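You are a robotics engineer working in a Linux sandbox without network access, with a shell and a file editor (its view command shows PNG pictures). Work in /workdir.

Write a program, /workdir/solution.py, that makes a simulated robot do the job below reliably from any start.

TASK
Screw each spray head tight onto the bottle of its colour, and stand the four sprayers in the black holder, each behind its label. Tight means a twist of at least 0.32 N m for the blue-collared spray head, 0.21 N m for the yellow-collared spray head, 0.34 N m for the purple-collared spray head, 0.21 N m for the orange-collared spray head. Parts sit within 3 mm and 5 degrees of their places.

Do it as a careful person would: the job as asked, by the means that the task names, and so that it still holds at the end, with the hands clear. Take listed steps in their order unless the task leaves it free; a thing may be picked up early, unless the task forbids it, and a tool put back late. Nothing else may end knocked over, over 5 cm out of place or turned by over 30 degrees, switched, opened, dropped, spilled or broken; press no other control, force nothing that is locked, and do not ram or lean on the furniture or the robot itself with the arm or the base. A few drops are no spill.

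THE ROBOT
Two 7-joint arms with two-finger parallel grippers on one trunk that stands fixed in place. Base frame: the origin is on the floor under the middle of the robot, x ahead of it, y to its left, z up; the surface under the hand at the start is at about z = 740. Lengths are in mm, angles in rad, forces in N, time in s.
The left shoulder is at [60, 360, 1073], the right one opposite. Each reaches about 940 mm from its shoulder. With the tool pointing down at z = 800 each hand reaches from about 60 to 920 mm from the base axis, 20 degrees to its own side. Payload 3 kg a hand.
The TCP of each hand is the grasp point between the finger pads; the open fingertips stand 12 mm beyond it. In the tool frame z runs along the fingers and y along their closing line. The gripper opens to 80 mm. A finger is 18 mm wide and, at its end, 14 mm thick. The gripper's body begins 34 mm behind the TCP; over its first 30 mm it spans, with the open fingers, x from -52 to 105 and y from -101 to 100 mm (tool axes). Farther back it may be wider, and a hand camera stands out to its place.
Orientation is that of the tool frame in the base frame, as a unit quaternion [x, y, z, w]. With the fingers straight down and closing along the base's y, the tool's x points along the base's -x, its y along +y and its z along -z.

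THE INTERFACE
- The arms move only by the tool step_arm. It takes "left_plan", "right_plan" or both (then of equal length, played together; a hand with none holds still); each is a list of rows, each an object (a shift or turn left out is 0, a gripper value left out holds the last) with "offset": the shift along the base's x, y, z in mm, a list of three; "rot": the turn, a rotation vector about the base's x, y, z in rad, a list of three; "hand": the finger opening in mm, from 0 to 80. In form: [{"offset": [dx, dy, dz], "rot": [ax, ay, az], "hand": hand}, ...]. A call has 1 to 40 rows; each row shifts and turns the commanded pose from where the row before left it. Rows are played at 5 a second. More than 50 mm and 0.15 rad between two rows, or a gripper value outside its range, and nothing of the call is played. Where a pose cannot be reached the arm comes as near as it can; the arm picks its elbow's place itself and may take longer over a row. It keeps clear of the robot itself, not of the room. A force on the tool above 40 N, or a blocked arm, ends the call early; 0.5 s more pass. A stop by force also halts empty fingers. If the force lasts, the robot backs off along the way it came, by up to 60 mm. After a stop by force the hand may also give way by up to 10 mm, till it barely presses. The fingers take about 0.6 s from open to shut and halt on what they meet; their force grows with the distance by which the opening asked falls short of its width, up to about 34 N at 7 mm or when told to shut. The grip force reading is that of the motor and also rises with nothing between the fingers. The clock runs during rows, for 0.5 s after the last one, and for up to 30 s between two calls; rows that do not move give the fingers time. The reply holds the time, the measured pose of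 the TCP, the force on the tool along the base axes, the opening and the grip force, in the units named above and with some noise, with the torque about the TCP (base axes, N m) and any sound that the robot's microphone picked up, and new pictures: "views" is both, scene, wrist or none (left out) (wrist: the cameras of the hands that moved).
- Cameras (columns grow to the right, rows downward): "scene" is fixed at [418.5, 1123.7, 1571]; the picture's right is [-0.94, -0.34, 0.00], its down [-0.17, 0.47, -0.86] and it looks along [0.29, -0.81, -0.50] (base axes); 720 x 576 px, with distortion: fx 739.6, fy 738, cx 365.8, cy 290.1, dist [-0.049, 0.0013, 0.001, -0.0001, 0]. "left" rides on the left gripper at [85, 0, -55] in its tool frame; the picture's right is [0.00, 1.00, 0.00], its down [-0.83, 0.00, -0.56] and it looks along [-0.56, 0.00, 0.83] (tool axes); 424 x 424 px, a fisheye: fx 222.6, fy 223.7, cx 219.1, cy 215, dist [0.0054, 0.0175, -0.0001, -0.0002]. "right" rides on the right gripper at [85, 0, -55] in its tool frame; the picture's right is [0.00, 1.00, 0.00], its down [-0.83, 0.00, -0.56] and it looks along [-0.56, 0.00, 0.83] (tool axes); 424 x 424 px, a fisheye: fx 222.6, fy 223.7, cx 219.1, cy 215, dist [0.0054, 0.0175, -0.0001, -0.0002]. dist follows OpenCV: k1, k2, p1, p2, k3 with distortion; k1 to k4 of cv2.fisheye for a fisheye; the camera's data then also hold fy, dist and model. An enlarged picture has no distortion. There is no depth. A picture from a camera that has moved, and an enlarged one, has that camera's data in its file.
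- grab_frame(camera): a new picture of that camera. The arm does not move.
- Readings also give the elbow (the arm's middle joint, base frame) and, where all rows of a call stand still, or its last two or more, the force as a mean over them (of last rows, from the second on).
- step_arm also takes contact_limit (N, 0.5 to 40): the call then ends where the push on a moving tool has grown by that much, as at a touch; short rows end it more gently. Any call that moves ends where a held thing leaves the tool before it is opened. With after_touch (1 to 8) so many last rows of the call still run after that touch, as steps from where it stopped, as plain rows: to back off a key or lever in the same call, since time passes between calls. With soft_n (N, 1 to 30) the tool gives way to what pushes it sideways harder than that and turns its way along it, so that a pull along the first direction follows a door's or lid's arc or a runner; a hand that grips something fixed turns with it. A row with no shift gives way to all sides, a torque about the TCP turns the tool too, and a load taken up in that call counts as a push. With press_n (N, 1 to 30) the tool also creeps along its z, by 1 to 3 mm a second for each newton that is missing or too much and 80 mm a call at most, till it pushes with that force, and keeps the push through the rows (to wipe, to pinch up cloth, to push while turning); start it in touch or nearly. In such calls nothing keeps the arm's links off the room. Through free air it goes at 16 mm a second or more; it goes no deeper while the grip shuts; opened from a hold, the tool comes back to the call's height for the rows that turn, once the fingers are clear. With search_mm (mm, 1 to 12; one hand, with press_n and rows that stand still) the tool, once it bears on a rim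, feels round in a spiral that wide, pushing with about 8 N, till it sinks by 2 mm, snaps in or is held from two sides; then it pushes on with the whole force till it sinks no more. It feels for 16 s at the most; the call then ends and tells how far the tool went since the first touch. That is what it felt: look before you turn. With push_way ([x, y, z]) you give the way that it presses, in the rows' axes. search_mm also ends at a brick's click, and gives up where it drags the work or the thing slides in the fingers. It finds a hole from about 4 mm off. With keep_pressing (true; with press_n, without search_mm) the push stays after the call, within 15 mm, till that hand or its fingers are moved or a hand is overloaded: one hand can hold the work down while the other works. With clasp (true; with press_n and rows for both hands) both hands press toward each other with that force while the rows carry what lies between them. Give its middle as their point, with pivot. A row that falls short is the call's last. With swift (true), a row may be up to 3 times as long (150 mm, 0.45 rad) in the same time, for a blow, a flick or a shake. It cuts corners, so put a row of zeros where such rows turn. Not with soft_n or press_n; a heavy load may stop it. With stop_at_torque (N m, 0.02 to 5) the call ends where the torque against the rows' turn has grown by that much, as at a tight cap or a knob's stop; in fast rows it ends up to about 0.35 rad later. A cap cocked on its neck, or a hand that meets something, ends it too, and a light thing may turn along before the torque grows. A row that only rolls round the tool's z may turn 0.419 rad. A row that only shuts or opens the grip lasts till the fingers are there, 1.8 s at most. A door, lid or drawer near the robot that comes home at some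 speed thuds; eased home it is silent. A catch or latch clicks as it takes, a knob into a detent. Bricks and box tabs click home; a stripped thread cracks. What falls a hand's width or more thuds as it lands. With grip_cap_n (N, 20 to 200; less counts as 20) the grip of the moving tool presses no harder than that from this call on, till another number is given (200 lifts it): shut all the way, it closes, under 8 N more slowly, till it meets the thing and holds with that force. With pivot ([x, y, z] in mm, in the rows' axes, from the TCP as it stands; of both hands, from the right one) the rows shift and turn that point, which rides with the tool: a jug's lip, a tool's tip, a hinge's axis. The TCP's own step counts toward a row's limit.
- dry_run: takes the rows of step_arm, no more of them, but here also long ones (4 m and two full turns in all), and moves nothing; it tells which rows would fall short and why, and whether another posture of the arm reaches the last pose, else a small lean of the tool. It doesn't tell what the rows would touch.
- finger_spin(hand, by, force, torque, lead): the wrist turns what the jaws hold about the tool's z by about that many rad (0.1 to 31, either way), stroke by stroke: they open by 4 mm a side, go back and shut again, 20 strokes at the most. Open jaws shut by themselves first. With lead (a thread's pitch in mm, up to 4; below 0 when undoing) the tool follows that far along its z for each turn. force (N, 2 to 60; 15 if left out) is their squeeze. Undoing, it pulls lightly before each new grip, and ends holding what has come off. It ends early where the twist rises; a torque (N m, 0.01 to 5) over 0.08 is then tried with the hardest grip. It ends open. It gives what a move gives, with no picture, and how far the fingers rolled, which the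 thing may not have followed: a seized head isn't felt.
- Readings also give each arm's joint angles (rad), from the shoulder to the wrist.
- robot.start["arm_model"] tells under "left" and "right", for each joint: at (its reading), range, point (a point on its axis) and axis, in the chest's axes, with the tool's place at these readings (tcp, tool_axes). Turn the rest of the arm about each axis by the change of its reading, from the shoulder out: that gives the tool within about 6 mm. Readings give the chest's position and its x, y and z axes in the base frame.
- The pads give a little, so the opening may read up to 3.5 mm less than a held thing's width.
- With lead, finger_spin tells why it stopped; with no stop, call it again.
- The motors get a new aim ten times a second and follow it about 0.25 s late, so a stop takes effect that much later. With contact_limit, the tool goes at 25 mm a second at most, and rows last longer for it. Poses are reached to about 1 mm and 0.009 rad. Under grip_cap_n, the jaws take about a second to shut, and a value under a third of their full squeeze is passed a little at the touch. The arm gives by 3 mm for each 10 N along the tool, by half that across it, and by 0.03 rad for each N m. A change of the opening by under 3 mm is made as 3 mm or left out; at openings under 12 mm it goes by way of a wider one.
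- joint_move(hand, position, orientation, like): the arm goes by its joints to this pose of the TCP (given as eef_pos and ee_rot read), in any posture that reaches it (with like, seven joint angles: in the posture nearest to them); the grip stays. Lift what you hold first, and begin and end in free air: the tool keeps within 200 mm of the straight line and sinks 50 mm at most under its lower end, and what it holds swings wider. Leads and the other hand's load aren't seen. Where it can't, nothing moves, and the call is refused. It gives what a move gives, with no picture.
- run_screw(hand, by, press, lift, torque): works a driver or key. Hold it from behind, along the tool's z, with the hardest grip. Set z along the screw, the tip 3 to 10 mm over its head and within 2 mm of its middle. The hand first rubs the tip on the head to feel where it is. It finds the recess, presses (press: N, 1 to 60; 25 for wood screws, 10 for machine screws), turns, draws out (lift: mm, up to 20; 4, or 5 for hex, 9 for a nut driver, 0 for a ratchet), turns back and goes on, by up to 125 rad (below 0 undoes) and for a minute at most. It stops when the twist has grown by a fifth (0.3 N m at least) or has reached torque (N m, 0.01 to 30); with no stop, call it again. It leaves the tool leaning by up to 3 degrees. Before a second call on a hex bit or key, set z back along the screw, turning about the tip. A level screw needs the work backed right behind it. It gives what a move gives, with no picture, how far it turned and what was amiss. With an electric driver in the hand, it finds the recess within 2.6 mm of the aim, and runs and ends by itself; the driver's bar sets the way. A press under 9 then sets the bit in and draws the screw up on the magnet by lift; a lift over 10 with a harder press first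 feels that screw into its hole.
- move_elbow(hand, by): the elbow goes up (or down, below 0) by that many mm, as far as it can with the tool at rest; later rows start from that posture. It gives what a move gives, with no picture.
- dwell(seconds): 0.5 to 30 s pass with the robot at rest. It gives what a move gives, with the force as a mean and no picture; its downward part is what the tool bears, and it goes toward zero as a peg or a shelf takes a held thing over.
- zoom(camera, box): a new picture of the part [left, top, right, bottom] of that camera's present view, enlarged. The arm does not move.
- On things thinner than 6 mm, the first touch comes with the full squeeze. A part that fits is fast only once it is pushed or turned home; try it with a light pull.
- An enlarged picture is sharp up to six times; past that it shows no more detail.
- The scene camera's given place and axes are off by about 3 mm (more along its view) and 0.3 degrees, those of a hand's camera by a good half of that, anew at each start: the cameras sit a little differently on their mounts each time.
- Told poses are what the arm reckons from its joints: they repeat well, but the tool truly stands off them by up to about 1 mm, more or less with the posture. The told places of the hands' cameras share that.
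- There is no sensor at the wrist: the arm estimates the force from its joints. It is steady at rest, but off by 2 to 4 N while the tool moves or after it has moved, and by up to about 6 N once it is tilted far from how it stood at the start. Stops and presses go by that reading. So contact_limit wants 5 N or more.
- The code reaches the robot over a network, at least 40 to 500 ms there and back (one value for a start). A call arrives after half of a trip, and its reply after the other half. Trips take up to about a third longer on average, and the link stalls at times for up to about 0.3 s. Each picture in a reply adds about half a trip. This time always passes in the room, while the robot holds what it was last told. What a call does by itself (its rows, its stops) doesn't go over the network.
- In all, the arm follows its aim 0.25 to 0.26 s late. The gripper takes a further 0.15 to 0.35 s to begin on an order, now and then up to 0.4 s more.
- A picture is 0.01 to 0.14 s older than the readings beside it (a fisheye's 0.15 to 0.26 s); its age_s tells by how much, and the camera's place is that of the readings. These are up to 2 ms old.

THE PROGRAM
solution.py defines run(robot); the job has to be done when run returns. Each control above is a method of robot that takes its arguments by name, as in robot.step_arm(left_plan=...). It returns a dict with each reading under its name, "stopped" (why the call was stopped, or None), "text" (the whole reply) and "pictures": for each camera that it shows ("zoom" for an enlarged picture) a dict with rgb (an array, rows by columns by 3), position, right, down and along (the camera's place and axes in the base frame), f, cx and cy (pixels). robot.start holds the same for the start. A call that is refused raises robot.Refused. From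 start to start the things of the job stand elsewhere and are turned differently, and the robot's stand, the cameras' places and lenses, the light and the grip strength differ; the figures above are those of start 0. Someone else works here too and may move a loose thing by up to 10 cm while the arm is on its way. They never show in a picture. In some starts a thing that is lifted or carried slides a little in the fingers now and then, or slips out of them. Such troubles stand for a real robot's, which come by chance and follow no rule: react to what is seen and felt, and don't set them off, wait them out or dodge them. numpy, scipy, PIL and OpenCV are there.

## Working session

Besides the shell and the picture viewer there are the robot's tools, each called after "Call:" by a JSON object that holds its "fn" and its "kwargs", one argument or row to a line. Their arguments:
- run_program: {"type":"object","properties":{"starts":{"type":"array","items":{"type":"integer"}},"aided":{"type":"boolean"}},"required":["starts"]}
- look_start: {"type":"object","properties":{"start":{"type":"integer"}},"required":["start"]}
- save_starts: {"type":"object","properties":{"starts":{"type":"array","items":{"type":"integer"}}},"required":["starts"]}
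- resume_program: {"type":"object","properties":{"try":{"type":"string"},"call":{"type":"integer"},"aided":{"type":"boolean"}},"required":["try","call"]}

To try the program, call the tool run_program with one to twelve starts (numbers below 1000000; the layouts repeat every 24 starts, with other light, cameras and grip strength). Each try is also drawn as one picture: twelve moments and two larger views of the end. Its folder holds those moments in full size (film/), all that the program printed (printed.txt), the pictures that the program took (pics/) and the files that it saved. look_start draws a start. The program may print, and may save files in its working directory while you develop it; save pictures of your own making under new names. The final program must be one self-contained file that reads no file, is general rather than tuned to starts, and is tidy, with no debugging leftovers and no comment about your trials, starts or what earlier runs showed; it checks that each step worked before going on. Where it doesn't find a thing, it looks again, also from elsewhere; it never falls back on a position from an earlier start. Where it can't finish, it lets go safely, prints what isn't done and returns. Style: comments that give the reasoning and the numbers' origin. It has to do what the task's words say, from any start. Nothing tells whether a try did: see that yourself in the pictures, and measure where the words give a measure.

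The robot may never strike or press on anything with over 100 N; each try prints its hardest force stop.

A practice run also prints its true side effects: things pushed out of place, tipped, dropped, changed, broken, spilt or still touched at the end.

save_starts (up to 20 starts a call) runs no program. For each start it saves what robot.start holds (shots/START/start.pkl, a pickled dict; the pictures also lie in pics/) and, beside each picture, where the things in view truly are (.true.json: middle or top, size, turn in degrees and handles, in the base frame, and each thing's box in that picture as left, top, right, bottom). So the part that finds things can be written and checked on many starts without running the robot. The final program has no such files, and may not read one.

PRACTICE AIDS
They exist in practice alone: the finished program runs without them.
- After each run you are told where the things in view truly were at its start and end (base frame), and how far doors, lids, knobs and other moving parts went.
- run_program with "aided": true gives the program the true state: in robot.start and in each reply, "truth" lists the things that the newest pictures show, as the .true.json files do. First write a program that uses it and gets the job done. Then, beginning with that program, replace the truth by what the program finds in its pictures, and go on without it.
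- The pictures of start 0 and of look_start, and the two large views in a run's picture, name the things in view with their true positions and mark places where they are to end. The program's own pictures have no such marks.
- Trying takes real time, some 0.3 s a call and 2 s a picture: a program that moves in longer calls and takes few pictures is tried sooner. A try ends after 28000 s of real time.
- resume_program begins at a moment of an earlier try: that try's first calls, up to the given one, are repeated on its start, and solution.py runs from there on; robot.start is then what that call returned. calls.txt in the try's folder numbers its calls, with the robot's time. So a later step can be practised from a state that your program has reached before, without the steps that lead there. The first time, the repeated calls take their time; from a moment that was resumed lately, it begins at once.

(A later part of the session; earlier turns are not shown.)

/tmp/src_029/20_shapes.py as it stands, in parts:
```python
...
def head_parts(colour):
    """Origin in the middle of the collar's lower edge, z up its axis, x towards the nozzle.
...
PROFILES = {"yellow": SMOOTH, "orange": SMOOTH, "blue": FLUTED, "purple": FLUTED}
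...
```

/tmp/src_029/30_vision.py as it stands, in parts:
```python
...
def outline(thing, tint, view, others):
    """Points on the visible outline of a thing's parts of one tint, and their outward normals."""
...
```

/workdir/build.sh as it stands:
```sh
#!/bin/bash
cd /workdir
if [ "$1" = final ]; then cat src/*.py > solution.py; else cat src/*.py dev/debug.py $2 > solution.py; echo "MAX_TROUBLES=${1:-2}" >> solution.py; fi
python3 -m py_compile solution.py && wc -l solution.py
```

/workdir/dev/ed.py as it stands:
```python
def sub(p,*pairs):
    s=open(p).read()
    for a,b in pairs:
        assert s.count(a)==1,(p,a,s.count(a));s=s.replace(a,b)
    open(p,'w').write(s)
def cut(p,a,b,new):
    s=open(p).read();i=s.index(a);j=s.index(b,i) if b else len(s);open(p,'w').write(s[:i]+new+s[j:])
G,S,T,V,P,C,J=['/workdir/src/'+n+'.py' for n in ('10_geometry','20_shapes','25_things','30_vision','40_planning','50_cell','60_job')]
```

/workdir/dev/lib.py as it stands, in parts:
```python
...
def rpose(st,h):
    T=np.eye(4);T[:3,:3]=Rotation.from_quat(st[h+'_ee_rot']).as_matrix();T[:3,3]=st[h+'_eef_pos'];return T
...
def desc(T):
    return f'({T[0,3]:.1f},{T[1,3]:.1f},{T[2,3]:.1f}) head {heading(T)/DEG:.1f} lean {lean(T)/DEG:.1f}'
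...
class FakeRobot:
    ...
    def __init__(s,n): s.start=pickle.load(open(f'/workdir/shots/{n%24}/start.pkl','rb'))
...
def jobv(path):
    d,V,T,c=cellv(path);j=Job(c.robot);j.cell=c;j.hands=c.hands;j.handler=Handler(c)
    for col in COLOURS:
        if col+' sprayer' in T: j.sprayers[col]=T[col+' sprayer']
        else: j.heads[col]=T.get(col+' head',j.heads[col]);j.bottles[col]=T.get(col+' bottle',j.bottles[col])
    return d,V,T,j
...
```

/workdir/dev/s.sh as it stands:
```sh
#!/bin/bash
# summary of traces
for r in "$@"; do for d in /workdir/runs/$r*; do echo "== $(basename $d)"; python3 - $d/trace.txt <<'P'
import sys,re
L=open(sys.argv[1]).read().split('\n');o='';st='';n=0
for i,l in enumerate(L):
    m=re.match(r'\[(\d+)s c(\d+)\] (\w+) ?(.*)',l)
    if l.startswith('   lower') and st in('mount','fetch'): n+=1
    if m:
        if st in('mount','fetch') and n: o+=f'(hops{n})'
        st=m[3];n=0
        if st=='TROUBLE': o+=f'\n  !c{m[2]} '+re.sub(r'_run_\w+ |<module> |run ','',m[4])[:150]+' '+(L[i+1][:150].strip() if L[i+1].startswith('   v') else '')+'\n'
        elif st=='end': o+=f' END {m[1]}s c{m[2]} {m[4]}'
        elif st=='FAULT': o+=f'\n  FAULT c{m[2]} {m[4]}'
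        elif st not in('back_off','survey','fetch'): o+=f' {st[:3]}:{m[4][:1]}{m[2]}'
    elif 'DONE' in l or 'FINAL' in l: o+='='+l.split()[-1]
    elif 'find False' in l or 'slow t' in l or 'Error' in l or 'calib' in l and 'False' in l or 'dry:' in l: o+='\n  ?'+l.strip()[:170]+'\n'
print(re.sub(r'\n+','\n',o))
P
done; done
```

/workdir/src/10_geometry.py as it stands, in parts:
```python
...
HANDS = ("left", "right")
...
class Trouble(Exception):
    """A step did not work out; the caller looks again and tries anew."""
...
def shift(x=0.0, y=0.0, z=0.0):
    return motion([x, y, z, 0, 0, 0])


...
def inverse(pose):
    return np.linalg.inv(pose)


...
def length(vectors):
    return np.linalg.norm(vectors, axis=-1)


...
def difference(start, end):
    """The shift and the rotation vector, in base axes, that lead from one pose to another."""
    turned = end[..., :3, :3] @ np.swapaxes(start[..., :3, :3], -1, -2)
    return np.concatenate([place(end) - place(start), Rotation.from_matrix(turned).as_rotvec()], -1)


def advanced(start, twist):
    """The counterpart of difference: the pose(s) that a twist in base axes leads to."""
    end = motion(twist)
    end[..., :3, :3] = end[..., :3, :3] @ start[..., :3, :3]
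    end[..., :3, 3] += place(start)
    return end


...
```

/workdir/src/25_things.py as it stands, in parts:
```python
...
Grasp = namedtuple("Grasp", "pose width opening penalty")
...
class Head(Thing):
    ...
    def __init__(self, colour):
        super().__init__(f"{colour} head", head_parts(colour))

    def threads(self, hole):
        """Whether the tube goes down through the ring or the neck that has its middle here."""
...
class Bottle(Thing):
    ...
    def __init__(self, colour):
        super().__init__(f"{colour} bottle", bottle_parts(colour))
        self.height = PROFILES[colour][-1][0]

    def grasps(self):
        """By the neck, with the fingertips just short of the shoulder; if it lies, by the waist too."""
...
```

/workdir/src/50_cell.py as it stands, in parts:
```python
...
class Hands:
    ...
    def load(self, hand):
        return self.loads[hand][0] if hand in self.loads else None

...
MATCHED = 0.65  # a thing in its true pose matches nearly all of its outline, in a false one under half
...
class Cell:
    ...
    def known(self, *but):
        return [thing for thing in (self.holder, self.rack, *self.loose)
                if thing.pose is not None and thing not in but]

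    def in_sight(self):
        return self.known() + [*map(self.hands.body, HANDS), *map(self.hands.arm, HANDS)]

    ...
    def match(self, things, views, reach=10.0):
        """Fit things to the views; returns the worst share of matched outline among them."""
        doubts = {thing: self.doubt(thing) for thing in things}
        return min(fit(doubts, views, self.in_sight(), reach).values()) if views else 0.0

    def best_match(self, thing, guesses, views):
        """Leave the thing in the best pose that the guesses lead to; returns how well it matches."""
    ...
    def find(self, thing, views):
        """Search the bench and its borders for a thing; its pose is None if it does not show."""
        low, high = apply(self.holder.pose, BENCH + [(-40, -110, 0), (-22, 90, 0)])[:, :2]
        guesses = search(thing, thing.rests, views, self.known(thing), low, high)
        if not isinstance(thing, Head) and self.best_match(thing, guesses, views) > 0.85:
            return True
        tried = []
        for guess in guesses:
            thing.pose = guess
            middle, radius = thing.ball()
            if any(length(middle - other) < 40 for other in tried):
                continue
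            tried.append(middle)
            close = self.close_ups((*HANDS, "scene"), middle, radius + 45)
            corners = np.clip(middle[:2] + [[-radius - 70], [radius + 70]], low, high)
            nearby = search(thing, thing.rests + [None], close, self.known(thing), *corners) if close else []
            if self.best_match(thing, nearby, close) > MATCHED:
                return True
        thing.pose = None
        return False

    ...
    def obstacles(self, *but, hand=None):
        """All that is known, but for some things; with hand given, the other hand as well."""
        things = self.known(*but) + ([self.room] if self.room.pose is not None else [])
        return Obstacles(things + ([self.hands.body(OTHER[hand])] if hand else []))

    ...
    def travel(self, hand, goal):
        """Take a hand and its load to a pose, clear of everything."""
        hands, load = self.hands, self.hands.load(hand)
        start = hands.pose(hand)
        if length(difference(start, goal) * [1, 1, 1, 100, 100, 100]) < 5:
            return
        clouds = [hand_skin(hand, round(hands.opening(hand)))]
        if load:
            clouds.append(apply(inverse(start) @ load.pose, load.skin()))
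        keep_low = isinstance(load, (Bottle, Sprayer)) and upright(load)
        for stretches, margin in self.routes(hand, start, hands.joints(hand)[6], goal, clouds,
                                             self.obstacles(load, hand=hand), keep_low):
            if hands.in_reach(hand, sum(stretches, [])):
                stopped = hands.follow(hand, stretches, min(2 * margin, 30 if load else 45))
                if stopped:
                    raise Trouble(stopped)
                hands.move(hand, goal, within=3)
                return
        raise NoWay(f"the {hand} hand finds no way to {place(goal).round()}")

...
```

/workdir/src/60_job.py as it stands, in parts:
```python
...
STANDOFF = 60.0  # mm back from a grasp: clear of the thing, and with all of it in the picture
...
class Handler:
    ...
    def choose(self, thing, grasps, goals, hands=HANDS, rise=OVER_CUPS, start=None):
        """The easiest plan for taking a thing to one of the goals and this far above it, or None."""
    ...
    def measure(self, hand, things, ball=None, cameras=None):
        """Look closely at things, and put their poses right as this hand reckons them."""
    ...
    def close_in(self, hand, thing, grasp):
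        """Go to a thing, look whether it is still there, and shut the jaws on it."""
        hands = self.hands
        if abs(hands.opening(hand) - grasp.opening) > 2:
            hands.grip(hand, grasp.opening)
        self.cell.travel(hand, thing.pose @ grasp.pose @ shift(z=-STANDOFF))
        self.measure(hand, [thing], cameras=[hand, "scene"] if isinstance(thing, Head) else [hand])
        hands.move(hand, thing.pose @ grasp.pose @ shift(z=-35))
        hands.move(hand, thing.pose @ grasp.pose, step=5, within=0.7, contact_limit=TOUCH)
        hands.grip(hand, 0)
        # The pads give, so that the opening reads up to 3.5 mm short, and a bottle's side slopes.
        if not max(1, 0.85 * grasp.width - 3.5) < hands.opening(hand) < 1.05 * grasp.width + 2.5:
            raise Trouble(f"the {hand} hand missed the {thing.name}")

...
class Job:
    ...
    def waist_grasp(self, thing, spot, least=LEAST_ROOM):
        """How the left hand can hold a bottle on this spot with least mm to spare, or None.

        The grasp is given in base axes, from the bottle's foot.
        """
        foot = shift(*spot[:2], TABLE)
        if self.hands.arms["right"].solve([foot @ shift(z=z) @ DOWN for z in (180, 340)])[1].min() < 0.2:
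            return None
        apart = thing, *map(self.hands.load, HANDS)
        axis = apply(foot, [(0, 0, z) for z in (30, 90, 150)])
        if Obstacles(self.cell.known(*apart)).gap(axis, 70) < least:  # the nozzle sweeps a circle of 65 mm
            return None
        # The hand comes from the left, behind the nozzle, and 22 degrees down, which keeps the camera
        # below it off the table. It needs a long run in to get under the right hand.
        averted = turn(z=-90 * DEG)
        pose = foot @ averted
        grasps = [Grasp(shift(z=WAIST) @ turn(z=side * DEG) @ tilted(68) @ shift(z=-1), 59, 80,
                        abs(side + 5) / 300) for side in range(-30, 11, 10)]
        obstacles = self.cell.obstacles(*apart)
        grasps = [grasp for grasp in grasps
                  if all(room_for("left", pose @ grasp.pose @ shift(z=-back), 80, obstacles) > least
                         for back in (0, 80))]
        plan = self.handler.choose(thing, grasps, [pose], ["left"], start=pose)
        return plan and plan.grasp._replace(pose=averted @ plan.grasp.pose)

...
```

```bash
cd /workdir && python3 - <<'E'
exec(open('dev/ed.py').read())
sub(G,('''def advanced(start, twist):''','''def apart(one, other):
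    """How far two poses are apart, in mm; a turn counts by how far it swings a point 100 mm out."""
    return length(difference(one, other) * [1, 1, 1, 100, 100, 100])


def advanced(start, twist):'''))
sub(C,("if length(difference(start, goal) * [1, 1, 1, 100, 100, 100]) < 5:","if apart(start, goal) < 5:"),
("""            if self.best_match(thing, nearby, close) > MATCHED:
                return True
""","""            # The scene camera alone could take something of the same tint farther off for the thing.
            if self.best_match(thing, nearby, close) > MATCHED and any(
                    len(outline(thing, thing.colour, view, self.in_sight())[0]) > 10
                    for view in close if view.camera in HANDS):
                return True
"""))
sub(T,("""        super().__init__(f"{colour} head", head_parts(colour))
""","""        super().__init__(f"{colour} head", head_parts(colour))
        self.colour = colour
"""),("""        self.height = PROFILES[colour][-1][0]

""","""        self.colour, self.height = colour, PROFILES[colour][-1][0]

"""))
sub(J,("""        self.cell.travel(hand, thing.pose @ grasp.pose @ shift(z=-STANDOFF))
        self.measure(hand, [thing], cameras=[hand, "scene"] if isinstance(thing, Head) else [hand])
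""","""        planned = thing.pose @ grasp.pose
        self.cell.travel(hand, planned @ shift(z=-STANDOFF))
        self.measure(hand, [thing], cameras=[hand, "scene"] if isinstance(thing, Head) else [hand])
        # The way in was found clear only for the place where the thing was thought to be.
        shifted = apart(planned, thing.pose @ grasp.pose) > 10
        if shifted and not self.choose(thing, [grasp], [thing.pose], [hand]):
            raise Trouble(f"the {hand} hand has no room where the {thing.name} is now")
"""),
("""        apart = thing, *map(self.hands.load, HANDS)""","""        moving = thing, *map(self.hands.load, HANDS)"""),
("self.cell.known(*apart)","self.cell.known(*moving)"),("self.cell.obstacles(*apart)","self.cell.obstacles(*moving)"))
E
cat > /tmp/a.py <<'E'
exec(open('/workdir/dev/lib.py').read())
# would the new checks have refused any of the grips and finds that went well?
bad=0;n=0;lo=[]
for run in sorted(glob.glob('runs/029_*')+glob.glob('runs/033_*')):
  L=open(run+'/trace.txt').read().split('\n');M={c:st for c,_,k,st in pickle.load(open(run+'/moves.pkl','rb')) if any(r.get('hand')==0 for p in k.values() if isinstance(p,list) for r in p if isinstance(r,dict))}
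  for i,l in enumerate(L):
    m=re.match(r'   v(\d+) c(\d+) ([lr]) (\w+ \w+)',l)
    if m and L[i+1].startswith('   grip'):
        d,V,T,j=jobv(f'/workdir/{run}/v{int(m[1]):03d}.pkl');h=dict(l='left',r='right')[m[3]];t=T[m[4]]
        st=M[min(c for c in M if c>int(m[2]))];g=Grasp(inverse(t.pose)@rpose(st,h),0,round(d['state'][h+'_grip_width']),0);n+=1
        if not j.handler.choose(t,[g],[t.pose],[h]): bad+=1;print(run,m[1],t.name,desc(t.pose),h)
    m=re.match(r'   v(\d+) c(\d+) find True (\w+ head)',l)
    if m:
        d,V,T,j=jobv(f'/workdir/{run}/v{int(m[1]):03d}.pkl');t=T[m[3]]
        lo.append(max([len(outline(t,t.colour,v,j.cell.in_sight())[0]) for v in V if v.camera in HANDS]+[0]))
print(bad,n,sorted(lo)[:14])
E
OMP_NUM_THREADS=1 python3 /tmp/a.py 2>&1 | tail -n 30
```

```text
runs/033_start78 61 orange head (536.4,-154.6,758.4) head -32.1 lean 99.9 right
runs/033_start90 70 orange head (586.3,-234.1,759.3) head 25.2 lean 99.1 right
runs/033_start92 16 yellow head (656.3,-253.3,758.0) head -60.9 lean 95.0 left
runs/033_start92 51 blue sprayer (595.9,175.3,791.3) head -56.2 lean 103.5 left
4 690 [0, 0, 0, 0, 0, 24, 63, 63, 68, 75, 79, 82, 86, 86]
```

```bash
cd /workdir && ./build.sh 20 && cp -r src /tmp/src_034
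```

```text
2222 solution.py
```

Call:
{"fn": "run_program", "kwargs": {
  "starts": [96,97,98,99,100,101,102,103,104,105,106,107]
}}

```text
start 96: the program ran to its end; ended at 1110 s after 660 calls; force stops 0; side effects: none; picture: runs/034_start96/film.png
truly, at the start (base frame, mm): blue bottle middle [719.0, 344.0, 809.0], turned -91.0 degrees; yellow bottle middle [639.0, 199.0, 811.0], turned -109.0 degrees; purple bottle middle [864.0, 354.0, 809.0], turned -83.0 degrees; orange bottle middle [545.0, 344.0, 811.0], turned -61.0 degrees; blue-collared spray head middle [813.0, -235.0, 839.0], turned -90.0 degrees; yellow-collared spray head middle [603.0, -235.0, 839.0], turned -90.0 degrees; purple-collared spray head middle [673.0, -235.0, 839.0], turned -90.0 degrees; orange-collared spray head middle [743.0, -235.0, 839.0], turned -90.0 degrees; yellow trigger middle [603.0, -207.0, 885.0], turned to -0.0 degrees (shut 0.0, open 20.0); purple trigger middle [673.0, -207.0, 885.0], turned to -0.0 degrees (shut 0.0, open 20.0); orange trigger middle [743.0, -207.0, 885.0], turned to -0.0 degrees (shut 0.0, open 20.0); blue trigger middle [813.0, -207.0, 885.0], turned to -0.0 degrees (shut 0.0, open 20.0)
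truly, at the end (base frame, mm): blue bottle middle [767.0, 213.0, 814.0], turned -130.0 degrees; yellow bottle middle [769.0, 112.0, 815.0], turned -137.0 degrees; purple bottle middle [768.0, 13.0, 814.0], turned -156.0 degrees; orange bottle middle [769.0, -87.0, 815.0], turned -114.0 degrees; blue-collared spray head middle [785.0, 213.0, 843.0], turned -179.0 degrees; yellow-collared spray head middle [786.0, 113.0, 846.0], turned -179.0 degrees; purple-collared spray head middle [786.0, 14.0, 843.0], turned -179.0 degrees; orange-collared spray head middle [786.0, -87.0, 846.0], turned 179.0 degrees; orange trigger middle [814.0, -88.0, 892.0], turned to -0.0 degrees (shut 0.0, open 20.0); blue trigger middle [813.0, 214.0, 889.0], turned to -0.0 degrees (shut 0.0, open 20.0); yellow trigger middle [814.0, 113.0, 892.0], turned to -0.0 degrees (shut 0.0, open 20.0); purple trigger middle [814.0, 14.0, 889.0], turned to -0.0 degrees (shut 0.0, open 20.0)
truly, parts that move: yellow trigger turns from 0 (shut) to 20 (open) degrees: -0 at the start, -0 to -0 on the way, -0 at the end; purple trigger turns from 0 (shut) to 20 (open) degrees: -0 at the start, -0 to -0 on the way, -0 at the end; orange trigger turns from 0 (shut) to 20 (open) degrees: -0 at the start, -0 to -0 on the way, -0 at the end; blue trigger turns from 0 (shut) to 20 (open) degrees: -0 at the start, -0 to -0 on the way, -0 at the end
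Looking again: the blue bottle is not where it was

start 97: the program ran to its end; ended at 1482 s after 727 calls; force stops 0; side effects: none; picture: runs/034_start97/film.png
truly, at the start (base frame, mm): blue bottle middle [650.0, 69.0, 809.0], turned -92.0 degrees; yellow bottle middle [549.0, -109.0, 811.0], turned -110.0 degrees; purple bottle middle [845.0, -19.0, 809.0], turned -108.0 degrees; orange bottle middle [524.0, 35.0, 811.0], turned -85.0 degrees; blue-collared spray head middle [767.0, -467.0, 760.0], turned -65.0 degrees; yellow-collared spray head middle [553.0, -535.0, 839.0], turned -90.0 degrees; purple-collared spray head middle [623.0, -535.0, 839.0], turned -90.0 degrees; orange-collared spray head middle [693.0, -535.0, 839.0], turned -90.0 degrees; yellow trigger middle [553.0, -507.0, 885.0], turned to -0.0 degrees (shut 0.0, open 20.0); purple trigger middle [623.0, -507.0, 885.0], turned to -0.0 degrees (shut 0.0, open 20.0); orange trigger middle [693.0, -507.0, 885.0], turned to -0.0 degrees (shut 0.0, open 20.0)
truly, at the end (base frame, mm): blue bottle middle [718.0, -86.0, 813.0], turned 172.0 degrees; yellow bottle middle [718.0, -188.0, 815.0], turned -149.0 degrees; purple bottle middle [717.0, -287.0, 813.0], turned -141.0 degrees; orange bottle middle [718.0, -387.0, 815.0], turned -133.0 degrees; blue-collared spray head middle [735.0, -86.0, 843.0], turned 180.0 degrees; yellow-collared spray head middle [736.0, -188.0, 846.0], turned -180.0 degrees; purple-collared spray head middle [734.0, -287.0, 843.0], turned 179.0 degrees; orange-collared spray head middle [735.0, -388.0, 846.0], turned 180.0 degrees; orange trigger middle [763.0, -388.0, 892.0], turned to -0.0 degrees (shut 0.0, open 20.0);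 blue trigger middle [763.0, -86.0, 889.0], turned to -0.0 degrees (shut 0.0, open 20.0); yellow trigger middle [764.0, -188.0, 892.0], turned to -0.0 degrees (shut 0.0, open 20.0); purple trigger middle [762.0, -288.0, 889.0], turned to -0.0 degrees (shut 0.0, open 20.0)
truly, parts that move: yellow trigger turns from 0 (shut) to 20 (open) degrees: -0 at the start, -0 to -0 on the way, -0 at the end; purple trigger turns from 0 (shut) to 20 (open) degrees: -0 at the start, -0 to -0 on the way, -0 at the end; orange trigger turns from 0 (shut) to 20 (open) degrees: -0 at the start, -0 to -0 on the way, -0 at the end; blue trigger turns from 0 (shut) to 20 (open) degrees: -0 at the start, -0 to -0 on the way, -0 at the end

start 98: the program ran to its end; ended at 1110 s after 635 calls; force stops 0; side effects: none; picture: runs/034_start98/film.png
truly, at the start (base frame, mm): blue bottle middle [612.0, 102.0, 809.0], turned -108.0 degrees; yellow bottle middle [503.0, -117.0, 811.0], turned -83.0 degrees; purple bottle middle [835.0, 56.0, 809.0], turned -72.0 degrees; orange bottle middle [428.0, 51.0, 811.0], turned -95.0 degrees; blue-collared spray head middle [713.0, -485.0, 839.0], turned -90.0 degrees; yellow-collared spray head middle [503.0, -485.0, 839.0], turned -90.0 degrees; purple-collared spray head middle [574.0, -451.0, 766.0], turned 91.0 degrees; orange-collared spray head middle [643.0, -485.0, 839.0], turned -90.0 degrees; yellow trigger middle [503.0, -457.0, 885.0], turned to -0.0 degrees (shut 0.0, open 20.0); orange trigger middle [643.0, -457.0, 885.0], turned to -0.0 degrees (shut 0.0, open 20.0); blue trigger middle [713.0, -457.0, 885.0], turned to -0.0 degrees (shut 0.0, open 20.0); purple trigger middle [620.0, -479.0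, 760.0], turned to -0.0 degrees (shut 0.0, open 20.0)
truly, at the end (base frame, mm): blue bottle middle [667.0, -37.0, 813.0], turned -127.0 degrees; yellow bottle middle [668.0, -137.0, 815.0], turned 86.0 degrees; purple bottle middle [668.0, -237.0, 813.0], turned -97.0 degrees; orange bottle middle [667.0, -338.0, 815.0], turned -113.0 degrees; blue-collared spray head middle [684.0, -37.0, 843.0], turned 180.0 degrees; yellow-collared spray head middle [685.0, -137.0, 846.0], turned 180.0 degrees; purple-collared spray head middle [685.0, -238.0, 843.0], turned 179.0 degrees; orange-collared spray head middle [684.0, -338.0, 846.0], turned 180.0 degrees; orange trigger middle [713.0, -338.0, 892.0], turned to -0.0 degrees (shut 0.0, open 20.0); blue trigger middle [712.0, -37.0, 889.0], turned to -0.0 degrees (shut 0.0, open 20.0); yellow trigger middle [714.0, -137.0, 892.0], turned to -0.0 degrees (shut 0.0, open 20.0); purple trigger middle [713.0, -238.0, 889.0], turned to -0.0 degrees (shut 0.0, open 20.0)
truly, parts that move: yellow trigger turns from 0 (shut) to 20 (open) degrees: -0 at the start, -0 to -0 on the way, -0 at the end; orange trigger turns from 0 (shut) to 20 (open) degrees: -0 at the start, -0 to -0 on the way, -0 at the end; blue trigger turns from 0 (shut) to 20 (open) degrees: -0 at the start, -0 to -0 on the way, -0 at the end; purple trigger turns from 0 (shut) to 20 (open) degrees: -0 at the start, -0 to -0 on the way, -0 at the end

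start 99: the program ran to its end; ended at 1104 s after 672 calls; force stops 0; side effects: none; picture: runs/034_start99/film.png
truly, at the start (base frame, mm): blue bottle middle [714.0, 294.0, 809.0], turned -97.0 degrees; yellow bottle middle [543.0, 99.0, 811.0], turned -127.0 degrees; purple bottle middle [937.0, 274.0, 809.0], turned -46.0 degrees; orange bottle middle [593.0, 265.0, 811.0], turned 175.0 degrees; blue-collared spray head middle [813.0, -285.0, 839.0], turned -90.0 degrees; yellow-collared spray head middle [603.0, -285.0, 839.0], turned -90.0 degrees; purple-collared spray head middle [673.0, -285.0, 839.0], turned -90.0 degrees; orange-collared spray head middle [743.0, -285.0, 839.0], turned -90.0 degrees; yellow trigger middle [603.0, -257.0, 885.0], turned to -0.0 degrees (shut 0.0, open 20.0); purple trigger middle [673.0, -257.0, 885.0], turned to -0.0 degrees (shut 0.0, open 20.0); orange trigger middle [743.0, -257.0, 885.0], turned to -0.0 degrees (shut 0.0, open 20.0); blue trigger middle [813.0, -257.0, 885.0], turned to -0.0 degrees (shut 0.0, open 20.0)
truly, at the end (base frame, mm): blue bottle middle [768.0, 164.0, 813.0], turned -124.0 degrees; yellow bottle middle [768.0, 62.0, 815.0], turned -126.0 degrees; purple bottle middle [768.0, -36.0, 813.0], turned -64.0 degrees; orange bottle middle [768.0, -137.0, 815.0], turned 137.0 degrees; blue-collared spray head middle [785.0, 164.0, 843.0], turned 179.0 degrees; yellow-collared spray head middle [785.0, 62.0, 846.0], turned 180.0 degrees; purple-collared spray head middle [785.0, -36.0, 843.0], turned -179.0 degrees; orange-collared spray head middle [785.0, -138.0, 846.0], turned 179.0 degrees; orange trigger middle [814.0, -138.0, 892.0], turned to -0.0 degrees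 (shut 0.0, open 20.0); blue trigger middle [813.0, 164.0, 889.0], turned to -0.0 degrees (shut 0.0, open 20.0); yellow trigger middle [813.0, 62.0, 892.0], turned to -0.0 degrees (shut 0.0, open 20.0); purple trigger middle [813.0, -36.0, 889.0], turned to -0.0 degrees (shut 0.0, open 20.0)
truly, parts that move: yellow trigger turns from 0 (shut) to 20 (open) degrees: -0 at the start, -0 to -0 on the way, -0 at the end; purple trigger turns from 0 (shut) to 20 (open) degrees: -0 at the start, -0 to -0 on the way, -0 at the end; orange trigger turns from 0 (shut) to 20 (open) degrees: -0 at the start, -0 to -0 on the way, -0 at the end; blue trigger turns from 0 (shut) to 20 (open) degrees: -0 at the start, -0 to -0 on the way, -0 at the end

start 100: the program ran to its end; ended at 1429 s after 692 calls; force stops 0; side effects: none; picture: runs/034_start100/film.png
truly, at the start (base frame, mm): blue bottle middle [679.0, 291.0, 809.0], turned -97.0 degrees; yellow bottle middle [544.0, 162.0, 811.0], turned -122.0 degrees; purple bottle middle [866.0, 231.0, 809.0], turned -156.0 degrees; orange bottle middle [557.0, 297.0, 811.0], turned -87.0 degrees; blue-collared spray head middle [813.0, -285.0, 839.0], turned -90.0 degrees; yellow-collared spray head middle [603.0, -285.0, 839.0], turned -90.0 degrees; purple-collared spray head middle [673.0, -285.0, 839.0], turned -90.0 degrees; orange-collared spray head middle [743.0, -285.0, 839.0], turned -90.0 degrees; yellow trigger middle [603.0, -257.0, 885.0], turned to -0.0 degrees (shut 0.0, open 20.0); purple trigger middle [673.0, -257.0, 885.0], turned to -0.0 degrees (shut 0.0, open 20.0); orange trigger middle [743.0, -257.0, 885.0], turned to -0.0 degrees (shut 0.0, open 20.0); blue trigger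 middle [813.0, -257.0, 885.0], turned to -0.0 degrees (shut 0.0, open 20.0)
truly, at the end (base frame, mm): blue bottle middle [767.0, 163.0, 813.0], turned -131.0 degrees; yellow bottle middle [769.0, 62.0, 815.0], turned -134.0 degrees; purple bottle middle [768.0, -36.0, 813.0], turned 179.0 degrees; orange bottle middle [767.0, -137.0, 815.0], turned -129.0 degrees; blue-collared spray head middle [784.0, 163.0, 843.0], turned -180.0 degrees; yellow-collared spray head middle [786.0, 62.0, 846.0], turned -179.0 degrees; purple-collared spray head middle [785.0, -36.0, 843.0], turned -180.0 degrees; orange-collared spray head middle [785.0, -137.0, 846.0], turned 180.0 degrees; orange trigger middle [813.0, -137.0, 892.0], turned to -0.0 degrees (shut 0.0, open 20.0); blue trigger middle [813.0, 163.0, 889.0], turned to -0.0 degrees (shut 0.0, open 20.0); yellow trigger middle [815.0, 63.0, 892.0], turned to -0.0 degrees (shut 0.0, open 20.0); purple trigger middle [813.0, -36.0, 889.0], turned to -0.0 degrees (shut 0.0, open 20.0)
truly, parts that move: yellow trigger turns from 0 (shut) to 20 (open) degrees: -0 at the start, -0 to -0 on the way, -0 at the end; purple trigger turns from 0 (shut) to 20 (open) degrees: -0 at the start, -0 to -0 on the way, -0 at the end; orange trigger turns from 0 (shut) to 20 (open) degrees: -0 at the start, -0 to -0 on the way, -0 at the end; blue trigger turns from 0 (shut) to 20 (open) degrees: -0 at the start, -0 to -0 on the way, -0 at the end
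Looking again: the yellow bottle is not where it was

start 101: the program ran to its end; ended at 1279 s after 696 calls; force stops 0; side effects: none; picture: runs/034_start101/film.png
truly, at the start (base frame, mm): blue bottle middle [703.0, 307.0, 809.0], turned -92.0 degrees; yellow bottle middle [612.0, 28.0, 811.0], turned 72.0 degrees; purple bottle middle [931.0, 196.0, 809.0], turned -117.0 degrees; orange bottle middle [582.0, 195.0, 811.0], turned -66.0 degrees; blue-collared spray head middle [813.0, -285.0, 839.0], turned -90.0 degrees; yellow-collared spray head middle [603.0, -285.0, 839.0], turned -90.0 degrees; purple-collared spray head middle [673.0, -285.0, 839.0], turned -90.0 degrees; orange-collared spray head middle [743.0, -285.0, 839.0], turned -90.0 degrees; purple trigger middle [673.0, -257.0, 885.0], turned to -0.0 degrees (shut 0.0, open 20.0); yellow trigger middle [603.0, -257.0, 885.0], turned to -0.0 degrees (shut 0.0, open 20.0); orange trigger middle [743.0, -257.0, 885.0], turned to -0.0 degrees (shut 0.0, open 20.0); blue trigger middle [813.0, -257.0, 885.0], turned to -0.0 degrees (shut 0.0, open 20.0); lane divider middle [648.0, -575.0, 775.0], turned -90.0 degrees
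truly, at the end (base frame, mm): blue bottle middle [768.0, 163.0, 814.0], turned -112.0 degrees; yellow bottle middle [768.0, 63.0, 815.0], turned 68.0 degrees; purple bottle middle [768.0, -36.0, 813.0], turned -140.0 degrees; orange bottle middle [767.0, -137.0, 815.0], turned -80.0 degrees; blue-collared spray head middle [785.0, 163.0, 843.0], turned -180.0 degrees; yellow-collared spray head middle [785.0, 64.0, 846.0], turned -180.0 degrees; purple-collared spray head middle [785.0, -36.0, 843.0], turned -180.0 degrees; orange-collared spray head middle [785.0, -137.0, 846.0], turned 179.0 degrees; orange trigger middle [813.0, -137.0, 892.0], turned to -0.0 degrees (shut 0.0, open 20.0); blue trigger middle [813.0, 164.0, 889.0], turned to -0.0 degrees (shut 0.0, open 20.0); yellow trigger middle [814.0, 64.0, 892.0], turned to -0.0 degrees (shut 0.0, open 20.0); purple trigger middle [814.0, -36.0, 889.0], turned to -0.0 degrees (shut 0.0, open 20.0)
truly, parts that move: purple trigger turns from 0 (shut) to 20 (open) degrees: -0 at the start, -0 to -0 on the way, -0 at the end; yellow trigger turns from 0 (shut) to 20 (open) degrees: -0 at the start, -0 to -0 on the way, -0 at the end; orange trigger turns from 0 (shut) to 20 (open) degrees: -0 at the start, -0 to -0 on the way, -0 at the end; blue trigger turns from 0 (shut) to 20 (open) degrees: -0 at the start, -0 to -0 on the way, -0 at the end

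start 102: the program ran to its end; ended at 1275 s after 697 calls; force stops 0; side effects: none; picture: runs/034_start102/film.png
truly, at the start (base frame, mm): blue bottle middle [617.0, 81.0, 809.0], turned -81.0 degrees; yellow bottle middle [482.0, -30.0, 811.0], turned -97.0 degrees; purple bottle middle [834.0, 55.0, 809.0], turned -53.0 degrees; orange bottle middle [475.0, 104.0, 811.0], turned -23.0 degrees; blue-collared spray head middle [713.0, -485.0, 839.0], turned -90.0 degrees; yellow-collared spray head middle [503.0, -485.0, 839.0], turned -90.0 degrees; purple-collared spray head middle [573.0, -485.0, 839.0], turned -90.0 degrees; orange-collared spray head middle [643.0, -485.0, 839.0], turned -90.0 degrees; yellow trigger middle [503.0, -457.0, 885.0], turned to -0.0 degrees (shut 0.0, open 20.0); purple trigger middle [573.0, -457.0, 885.0], turned to -0.0 degrees (shut 0.0, open 20.0); orange trigger middle [643.0, -457.0, 885.0], turned to -0.0 degrees (shut 0.0, open 20.0); blue trigger middle [713.0, -457.0, 885.0], turned to -0.0 degrees (shut 0.0, open 20.0)
truly, at the end (base frame, mm): blue bottle middle [667.0, -38.0, 813.0], turned 109.0 degrees; yellow bottle middle [668.0, -137.0, 815.0], turned 105.0 degrees; purple bottle middle [668.0, -237.0, 813.0], turned 66.0 degrees; orange bottle middle [668.0, -337.0, 815.0], turned 119.0 degrees; blue-collared spray head middle [684.0, -38.0, 843.0], turned 180.0 degrees; yellow-collared spray head middle [685.0, -137.0, 846.0], turned -180.0 degrees; purple-collared spray head middle [686.0, -237.0, 843.0], turned -180.0 degrees; orange-collared spray head middle [685.0, -337.0, 846.0], turned 180.0 degrees; orange trigger middle [714.0, -337.0, 892.0], turned to -0.0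 degrees (shut 0.0, open 20.0); blue trigger middle [713.0, -38.0, 889.0], turned to -0.0 degrees (shut 0.0, open 20.0); yellow trigger middle [714.0, -137.0, 892.0], turned to -0.0 degrees (shut 0.0, open 20.0); purple trigger middle [714.0, -237.0, 889.0], turned to -0.0 degrees (shut 0.0, open 20.0)
truly, parts that move: yellow trigger turns from 0 (shut) to 20 (open) degrees: -0 at the start, -0 to -0 on the way, -0 at the end; purple trigger turns from 0 (shut) to 20 (open) degrees: -0 at the start, -0 to -0 on the way, -0 at the end; orange trigger turns from 0 (shut) to 20 (open) degrees: -0 at the start, -0 to -0 on the way, -0 at the end; blue trigger turns from 0 (shut) to 20 (open) degrees: -0 at the start, -0 to -0 on the way, -0 at the end
Looking again: the yellow bottle slipped out of the right hand
Looking again: the orange bottle is not where it was

start 103: the program ran to its end; ended at 1245 s after 712 calls; force stops 0; side effects: none; picture: runs/034_start103/film.png
truly, at the start (base frame, mm): blue bottle middle [714.0, 259.0, 809.0], turned -88.0 degrees; yellow bottle middle [535.0, -8.0, 811.0], turned -104.0 degrees; purple bottle middle [929.0, 132.0, 809.0], turned -170.0 degrees; orange bottle middle [595.0, 159.0, 811.0], turned -125.0 degrees; blue-collared spray head middle [813.0, -335.0, 839.0], turned -90.0 degrees; yellow-collared spray head middle [603.0, -335.0, 839.0], turned -90.0 degrees; purple-collared spray head middle [673.0, -335.0, 839.0], turned -90.0 degrees; orange-collared spray head middle [743.0, -335.0, 839.0], turned -90.0 degrees; yellow trigger middle [603.0, -307.0, 885.0], turned to -0.0 degrees (shut 0.0, open 20.0); purple trigger middle [673.0, -307.0, 885.0], turned to -0.0 degrees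 (shut 0.0, open 20.0); orange trigger middle [743.0, -307.0, 885.0], turned to -0.0 degrees (shut 0.0, open 20.0); blue trigger middle [813.0, -307.0, 885.0], turned to -0.0 degrees (shut 0.0, open 20.0)
truly, at the end (base frame, mm): blue bottle middle [768.0, 113.0, 813.0], turned -125.0 degrees; yellow bottle middle [769.0, 12.0, 815.0], turned -129.0 degrees; purple bottle middle [768.0, -87.0, 813.0], turned 116.0 degrees; orange bottle middle [768.0, -188.0, 815.0], turned -148.0 degrees; blue-collared spray head middle [786.0, 113.0, 843.0], turned -180.0 degrees; yellow-collared spray head middle [786.0, 12.0, 846.0], turned -180.0 degrees; purple-collared spray head middle [785.0, -87.0, 843.0], turned 180.0 degrees; orange-collared spray head middle [785.0, -188.0, 846.0], turned 180.0 degrees; orange trigger middle [814.0, -188.0, 892.0], turned to -0.0 degrees (shut 0.0, open 20.0); blue trigger middle [814.0, 113.0, 889.0], turned to -0.0 degrees (shut 0.0, open 20.0); yellow trigger middle [814.0, 13.0, 892.0], turned to -0.0 degrees (shut 0.0, open 20.0); purple trigger middle [814.0, -87.0, 889.0], turned to -0.0 degrees (shut 0.0, open 20.0)
truly, parts that move: yellow trigger turns from 0 (shut) to 20 (open) degrees: -0 at the start, -0 to -0 on the way, -0 at the end; purple trigger turns from 0 (shut) to 20 (open) degrees: -0 at the start, -0 to -0 on the way, -0 at the end; orange trigger turns from 0 (shut) to 20 (open) degrees: -0 at the start, -0 to -0 on the way, -0 at the end; blue trigger turns from 0 (shut) to 20 (open) degrees: -0 at the start, -0 to -0 on the way, -0 at the end
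Looking again: the blue head is not where it was

start 104: the program ran to its end; ended at 1218 s after 671 calls; force stops 0; side effects: none; picture: runs/034_start104/film.png
truly, at the start (base frame, mm): blue bottle middle [715.0, 387.0, 809.0], turned -83.0 degrees; yellow bottle middle [611.0, 142.0, 811.0], turned 51.0 degrees; purple bottle middle [919.0, 300.0, 809.0], turned -45.0 degrees; orange bottle middle [582.0, 324.0, 811.0], turned 146.0 degrees; blue-collared spray head middle [853.0, -166.0, 766.0], turned -142.0 degrees; yellow-collared spray head middle [603.0, -185.0, 839.0], turned -90.0 degrees; purple-collared spray head middle [673.0, -185.0, 839.0], turned -90.0 degrees; orange-collared spray head middle [743.0, -185.0, 839.0], turned -90.0 degrees; yellow trigger middle [603.0, -157.0, 885.0], turned to -0.0 degrees (shut 0.0, open 20.0); purple trigger middle [673.0, -157.0, 885.0], turned to -0.0 degrees (shut 0.0, open 20.0); orange trigger middle [743.0, -157.0, 885.0], turned to -0.0 degrees (shut 0.0, open 20.0)
truly, at the end (base frame, mm): blue bottle middle [768.0, 263.0, 813.0], turned -19.0 degrees; yellow bottle middle [768.0, 164.0, 815.0], turned 57.0 degrees; purple bottle middle [768.0, 64.0, 813.0], turned 142.0 degrees; orange bottle middle [767.0, -37.0, 815.0], turned 120.0 degrees; blue-collared spray head middle [785.0, 263.0, 843.0], turned -179.0 degrees; yellow-collared spray head middle [785.0, 164.0, 846.0], turned -179.0 degrees; purple-collared spray head middle [785.0, 64.0, 843.0], turned -180.0 degrees; orange-collared spray head middle [785.0, -36.0, 846.0], turned -179.0 degrees; orange trigger middle [813.0, -36.0, 892.0], turned to -0.0 degrees (shut 0.0, open 20.0); blue trigger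 middle [813.0, 264.0, 889.0], turned to -0.0 degrees (shut 0.0, open 20.0); yellow trigger middle [813.0, 164.0, 892.0], turned to -0.0 degrees (shut 0.0, open 20.0); purple trigger middle [813.0, 64.0, 889.0], turned to -0.0 degrees (shut 0.0, open 20.0)
truly, parts that move: yellow trigger turns from 0 (shut) to 20 (open) degrees: -0 at the start, -0 to -0 on the way, -0 at the end; purple trigger turns from 0 (shut) to 20 (open) degrees: -0 at the start, -0 to -0 on the way, -0 at the end; orange trigger turns from 0 (shut) to 20 (open) degrees: -0 at the start, -0 to -0 on the way, -0 at the end; blue trigger turns from 0 (shut) to 20 (open) degrees: -0 at the start, -0 to -0 on the way, -0 at the end

start 105: the program ran to its end; ended at 1236 s after 693 calls; force stops 0; side effects: none; picture: runs/034_start105/film.png
truly, at the start (base frame, mm): blue bottle middle [706.0, 348.0, 809.0], turned -84.0 degrees; yellow bottle middle [617.0, 137.0, 811.0], turned -100.0 degrees; purple bottle middle [864.0, 338.0, 809.0], turned -80.0 degrees; orange bottle middle [554.0, 348.0, 811.0], turned -34.0 degrees; blue-collared spray head middle [813.0, -235.0, 839.0], turned -90.0 degrees; yellow-collared spray head middle [603.0, -235.0, 839.0], turned -90.0 degrees; purple-collared spray head middle [673.0, -235.0, 839.0], turned -90.0 degrees; orange-collared spray head middle [743.0, -235.0, 839.0], turned -90.0 degrees; yellow trigger middle [603.0, -207.0, 885.0], turned to -0.0 degrees (shut 0.0, open 20.0); purple trigger middle [673.0, -207.0, 885.0], turned to -0.0 degrees (shut 0.0, open 20.0); orange trigger middle [743.0, -207.0, 885.0], turned to -0.0 degrees (shut 0.0, open 20.0); blue trigger middle [813.0, -207.0, 885.0],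 turned to -0.0 degrees (shut 0.0, open 20.0)
truly, at the end (base frame, mm): blue bottle middle [769.0, 214.0, 813.0], turned -128.0 degrees; yellow bottle middle [769.0, 113.0, 815.0], turned -105.0 degrees; purple bottle middle [768.0, 14.0, 813.0], turned -112.0 degrees; orange bottle middle [769.0, -88.0, 815.0], turned -85.0 degrees; blue-collared spray head middle [786.0, 214.0, 843.0], turned -180.0 degrees; yellow-collared spray head middle [787.0, 114.0, 846.0], turned -179.0 degrees; purple-collared spray head middle [785.0, 14.0, 843.0], turned -180.0 degrees; orange-collared spray head middle [786.0, -89.0, 846.0], turned 179.0 degrees; orange trigger middle [814.0, -89.0, 892.0], turned to -0.0 degrees (shut 0.0, open 20.0); blue trigger middle [814.0, 214.0, 889.0], turned to -0.0 degrees (shut 0.0, open 20.0); yellow trigger middle [815.0, 114.0, 892.0], turned to -0.0 degrees (shut 0.0, open 20.0); purple trigger middle [813.0, 14.0, 889.0], turned to -0.0 degrees (shut 0.0, open 20.0)
truly, parts that move: yellow trigger turns from 0 (shut) to 20 (open) degrees: -0 at the start, -0 to -0 on the way, -0 at the end; purple trigger turns from 0 (shut) to 20 (open) degrees: -0 at the start, -0 to -0 on the way, -0 at the end; orange trigger turns from 0 (shut) to 20 (open) degrees: -0 at the start, -0 to -0 on the way, -0 at the end; blue trigger turns from 0 (shut) to 20 (open) degrees: -0 at the start, -0 to -0 on the way, -0 at the end

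start 106: the program ran to its end; ended at 1213 s after 705 calls; force stops 0; side effects: none; picture: runs/034_start106/film.png
truly, at the start (base frame, mm): blue bottle middle [715.0, 301.0, 809.0], turned 3.0 degrees; yellow bottle middle [590.0, 85.0, 811.0], turned 176.0 degrees; purple bottle middle [941.0, 257.0, 809.0], turned -58.0 degrees; orange bottle middle [542.0, 233.0, 811.0], turned -94.0 degrees; blue-collared spray head middle [813.0, -285.0, 839.0], turned -90.0 degrees; yellow-collared spray head middle [616.0, -216.0, 764.0], turned -75.0 degrees; purple-collared spray head middle [673.0, -285.0, 839.0], turned -90.0 degrees; orange-collared spray head middle [743.0, -285.0, 839.0], turned -90.0 degrees; purple trigger middle [673.0, -257.0, 885.0], turned to -0.0 degrees (shut 0.0, open 20.0); orange trigger middle [743.0, -257.0, 885.0], turned to -0.0 degrees (shut 0.0, open 20.0); yellow trigger middle [565.0, -201.0, 755.0], turned to -0.0 degrees (shut 0.0, open 20.0); blue trigger middle [813.0, -257.0, 885.0], turned to -0.0 degrees (shut 0.0, open 20.0)
truly, at the end (base frame, mm): blue bottle middle [768.0, 164.0, 814.0], turned -51.0 degrees; yellow bottle middle [769.0, 63.0, 815.0], turned -97.0 degrees; purple bottle middle [768.0, -37.0, 813.0], turned -144.0 degrees; orange bottle middle [768.0, -139.0, 815.0], turned -125.0 degrees; blue-collared spray head middle [785.0, 164.0, 843.0], turned -180.0 degrees; yellow-collared spray head middle [786.0, 63.0, 846.0], turned -180.0 degrees; purple-collared spray head middle [785.0, -37.0, 843.0], turned -180.0 degrees; orange-collared spray head middle [785.0, -139.0, 846.0], turned 179.0 degrees; orange trigger middle [814.0, -139.0, 892.0], turned to -0.0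 degrees (shut 0.0, open 20.0); blue trigger middle [814.0, 164.0, 889.0], turned to -0.0 degrees (shut 0.0, open 20.0); yellow trigger middle [815.0, 63.0, 892.0], turned to -0.0 degrees (shut 0.0, open 20.0); purple trigger middle [814.0, -37.0, 889.0], turned to -0.0 degrees (shut 0.0, open 20.0)
truly, parts that move: purple trigger turns from 0 (shut) to 20 (open) degrees: -0 at the start, -0 to -0 on the way, -0 at the end; orange trigger turns from 0 (shut) to 20 (open) degrees: -0 at the start, -0 to -0 on the way, -0 at the end; yellow trigger turns from 0 (shut) to 20 (open) degrees: -0 at the start, -0 to -0 on the way, -0 at the end; blue trigger turns from 0 (shut) to 20 (open) degrees: -0 at the start, -0 to -0 on the way, -0 at the end

start 107: the program ran to its end; ended at 1325 s after 734 calls; force stops 0; side effects: none; picture: runs/034_start107/film.png
truly, at the start (base frame, mm): blue bottle middle [708.0, 310.0, 809.0], turned -88.0 degrees; yellow bottle middle [592.0, 108.0, 811.0], turned 147.0 degrees; purple bottle middle [864.0, 323.0, 809.0], turned -93.0 degrees; orange bottle middle [580.0, 240.0, 811.0], turned -148.0 degrees; blue-collared spray head middle [813.0, -285.0, 839.0], turned -90.0 degrees; yellow-collared spray head middle [594.0, -229.0, 761.0], turned 61.0 degrees; purple-collared spray head middle [673.0, -285.0, 839.0], turned -90.0 degrees; orange-collared spray head middle [743.0, -285.0, 839.0], turned -90.0 degrees; purple trigger middle [673.0, -257.0, 885.0], turned to -0.0 degrees (shut 0.0, open 20.0); orange trigger middle [743.0, -257.0, 885.0], turned to -0.0 degrees (shut 0.0, open 20.0); blue trigger middle [813.0, -257.0, 885.0], turned to -0.0 degrees (shut 0.0, open 20.0); yellow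 trigger middle [621.0, -276.0, 756.0], turned to -0.0 degrees (shut 0.0, open 20.0); folded teal t-shirt middle [567.0, 628.0, 788.0], turned -90.0 degrees; folded teal t-shirt middle [566.0, 623.0, 769.0], turned -89.0 degrees
truly, at the end (base frame, mm): blue bottle middle [768.0, 163.0, 813.0], turned -118.0 degrees; yellow bottle middle [769.0, 64.0, 815.0], turned -124.0 degrees; purple bottle middle [767.0, -36.0, 813.0], turned -121.0 degrees; orange bottle middle [768.0, -138.0, 815.0], turned -170.0 degrees; blue-collared spray head middle [785.0, 163.0, 843.0], turned 180.0 degrees; yellow-collared spray head middle [786.0, 64.0, 846.0], turned -180.0 degrees; purple-collared spray head middle [785.0, -36.0, 843.0], turned -180.0 degrees; orange-collared spray head middle [785.0, -138.0, 846.0], turned 179.0 degrees; orange trigger middle [813.0, -138.0, 892.0], turned to -0.0 degrees (shut 0.0, open 20.0); blue trigger middle [814.0, 163.0, 889.0], turned to -0.0 degrees (shut 0.0, open 20.0); yellow trigger middle [814.0, 64.0, 892.0], turned to -0.0 degrees (shut 0.0, open 20.0); purple trigger middle [813.0, -36.0, 889.0], turned to -0.0 degrees (shut 0.0, open 20.0)
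truly, parts that move: purple trigger turns from 0 (shut) to 20 (open) degrees: -0 at the start, -0 to -0 on the way, -0 at the end; orange trigger turns from 0 (shut) to 20 (open) degrees: -0 at the start, -0 to -0 on the way, -0 at the end; blue trigger turns from 0 (shut) to 20 (open) degrees: -0 at the start, -0 to -0 on the way, -0 at the end; yellow trigger turns from 0 (shut) to 20 (open) degrees: -0 at the start, -0 to -0 on the way, -0 at the end
```

```bash
cd /workdir && cat > dev/tw2.py <<'E'
import sys,re,glob
for d in sorted(sum([glob.glob(f'/workdir/runs/{r}*') for r in sys.argv[1:]],[])):
    out=[];o=''
    for l in open(d+'/trace.txt'):
        m=re.match(r' +tw (\S+) r(\S+) l(\S+) w(\S+) (\S+) F',l)
        if m: out.append([float(x) for x in m.groups()])
        elif out:
            k=max(out,key=lambda x:x[0]);a=out[0]
            o+=f" | {name[0]} {k[0]-a[0]:.2f} (r{k[1]-a[1]:.2f} l{a[2]-k[2]:.2f}) n{len(out)} +{max(x[3] for x in out)-a[3]:.1f}";out=[]
        if '] screw' in l: name=l.split()[3]
    print(d.split('start')[-1],o.replace('0.','.'))
E
python3 dev/tw2.py 034; cat runs/034*/trace.txt | grep "      | " | sed 's/[0-9]\+/N/g' | sort | uniq -c; dev/s.sh 034 | grep -v "^==" | grep -o "END.*\|hops[2-9][0-9]*\|^  ?.*" | tr '\n' ';'
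```

```text
100  | y 1.18 (r1.18 l1.17) n10 +.4 | o .98 (r1.02 l.93) n15 +1.0 | p 1.03 (r1.04 l1.00) n11 +.2 | b 1.07 (r.87 l1.26) n14 +.4
101  | y 1.03 (r1.04 l1.01) n10 +1.1 | o 1.00 (r1.02 l.99) n11 +1.3 | p 1.06 (r1.04 l1.08) n11 +.4 | b 1.03 (r1.02 l1.03) n13 +1.6
102  | y .58 (r.45 l.72) n10 +1.0 | b .78 (r.86 l.69) n13 +1.4 | o .57 (r.64 l.48) n10 +1.0 | p .66 (r.65 l.67) n12 +1.3
103  | y .88 (r.79 l.97) n10 +1.7 | o .65 (r.76 l.53) n10 +1.3 | p .68 (r.63 l.71) n10 +.6 | b .78 (r.78 l.79) n12 +1.5
104  | y .54 (r.55 l.55) n10 +1.6 | p .61 (r.65 l.57) n12 +1.6 | o .57 (r.65 l.49) n11 +1.6 | b .55 (r.64 l.46) n11 +1.2
105  | y .83 (r.68 l1.00) n11 +1.5 | o 1.06 (r.89 l1.22) n10 +.7 | b .98 (r.97 l.98) n14 +1.5 | p .96 (r1.00 l.91) n13 +1.5
106  | y .69 (r.73 l.66) n10 +1.4 | o .63 (r.69 l.57) n10 +1.4 | b .66 (r.69 l.63) n10 +.6 | p .56 (r.53 l.60) n10 +1.0
107  | y .96 (r.96 l.96) n10 +1.3 | o 1.13 (r1.11 l1.14) n13 +1.6 | b .88 (r.90 l.85) n13 +1.3 | p 1.19 (r1.14 l1.24) n13 +1.6
96  | y .53 (r.57 l.49) n13 +1.8 | o .60 (r.63 l.58) n11 +1.5 | b .59 (r.63 l.56) n9 +.9 | p .58 (r.51 l.64) n9 +.9
97  | b .76 (r.66 l.86) n15 +.8 | y .82 (r.96 l.68) n12 +1.2 | o .98 (r1.11 l.84) n17 +.8 | p 1.30 (r1.49 l1.10) n13 +1.6
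98  | y 1.09 (r.95 l1.22) n10 +1.1 | b .96 (r1.11 l.82) n13 +1.3 | o 1.00 (r.93 l1.09) n11 +1.5 | p 1.07 (r1.05 l1.08) n12 +.9
99  | y .98 (r1.18 l.77) n11 +1.4 | o .71 (r.67 l.74) n14 +1.4 | b .95 (r.97 l.93) n12 +1.4 | p .94 (r.88 l1.01) n14 +1.1
      1       | stopped in row N (right hand): the held thing left the tool; the commanded pose is now the measured one
hops2;END 1419s c692 real 1672s cpu 75s;hops8;hops3;END 1272s c696 real 1555s cpu 73s;hops3;END 1268s c697 real 1528s cpu 76s;hops3;END 1240s c712 real 1523s cpu 84s;END 1214s c671 real 1501s cpu 123s;hops2;hops3;END 1231s c693 real 1517s cpu 70s;END 1209s c705 real 1471s cpu 77s;hops3;hops2;END 1319s c734 real 1627s cpu 93s;END 1107s c660 real 1384s cpu 73s;  ?v1 c26 find False blue bottle None q0.11;hops4;hops3;END 1473s c727 real 1742s cpu 92s;hops2;hops2;END 1104s c635 real 1404s cpu 93s;hops2;END 1100s c672 real 1389s cpu 67s;
```

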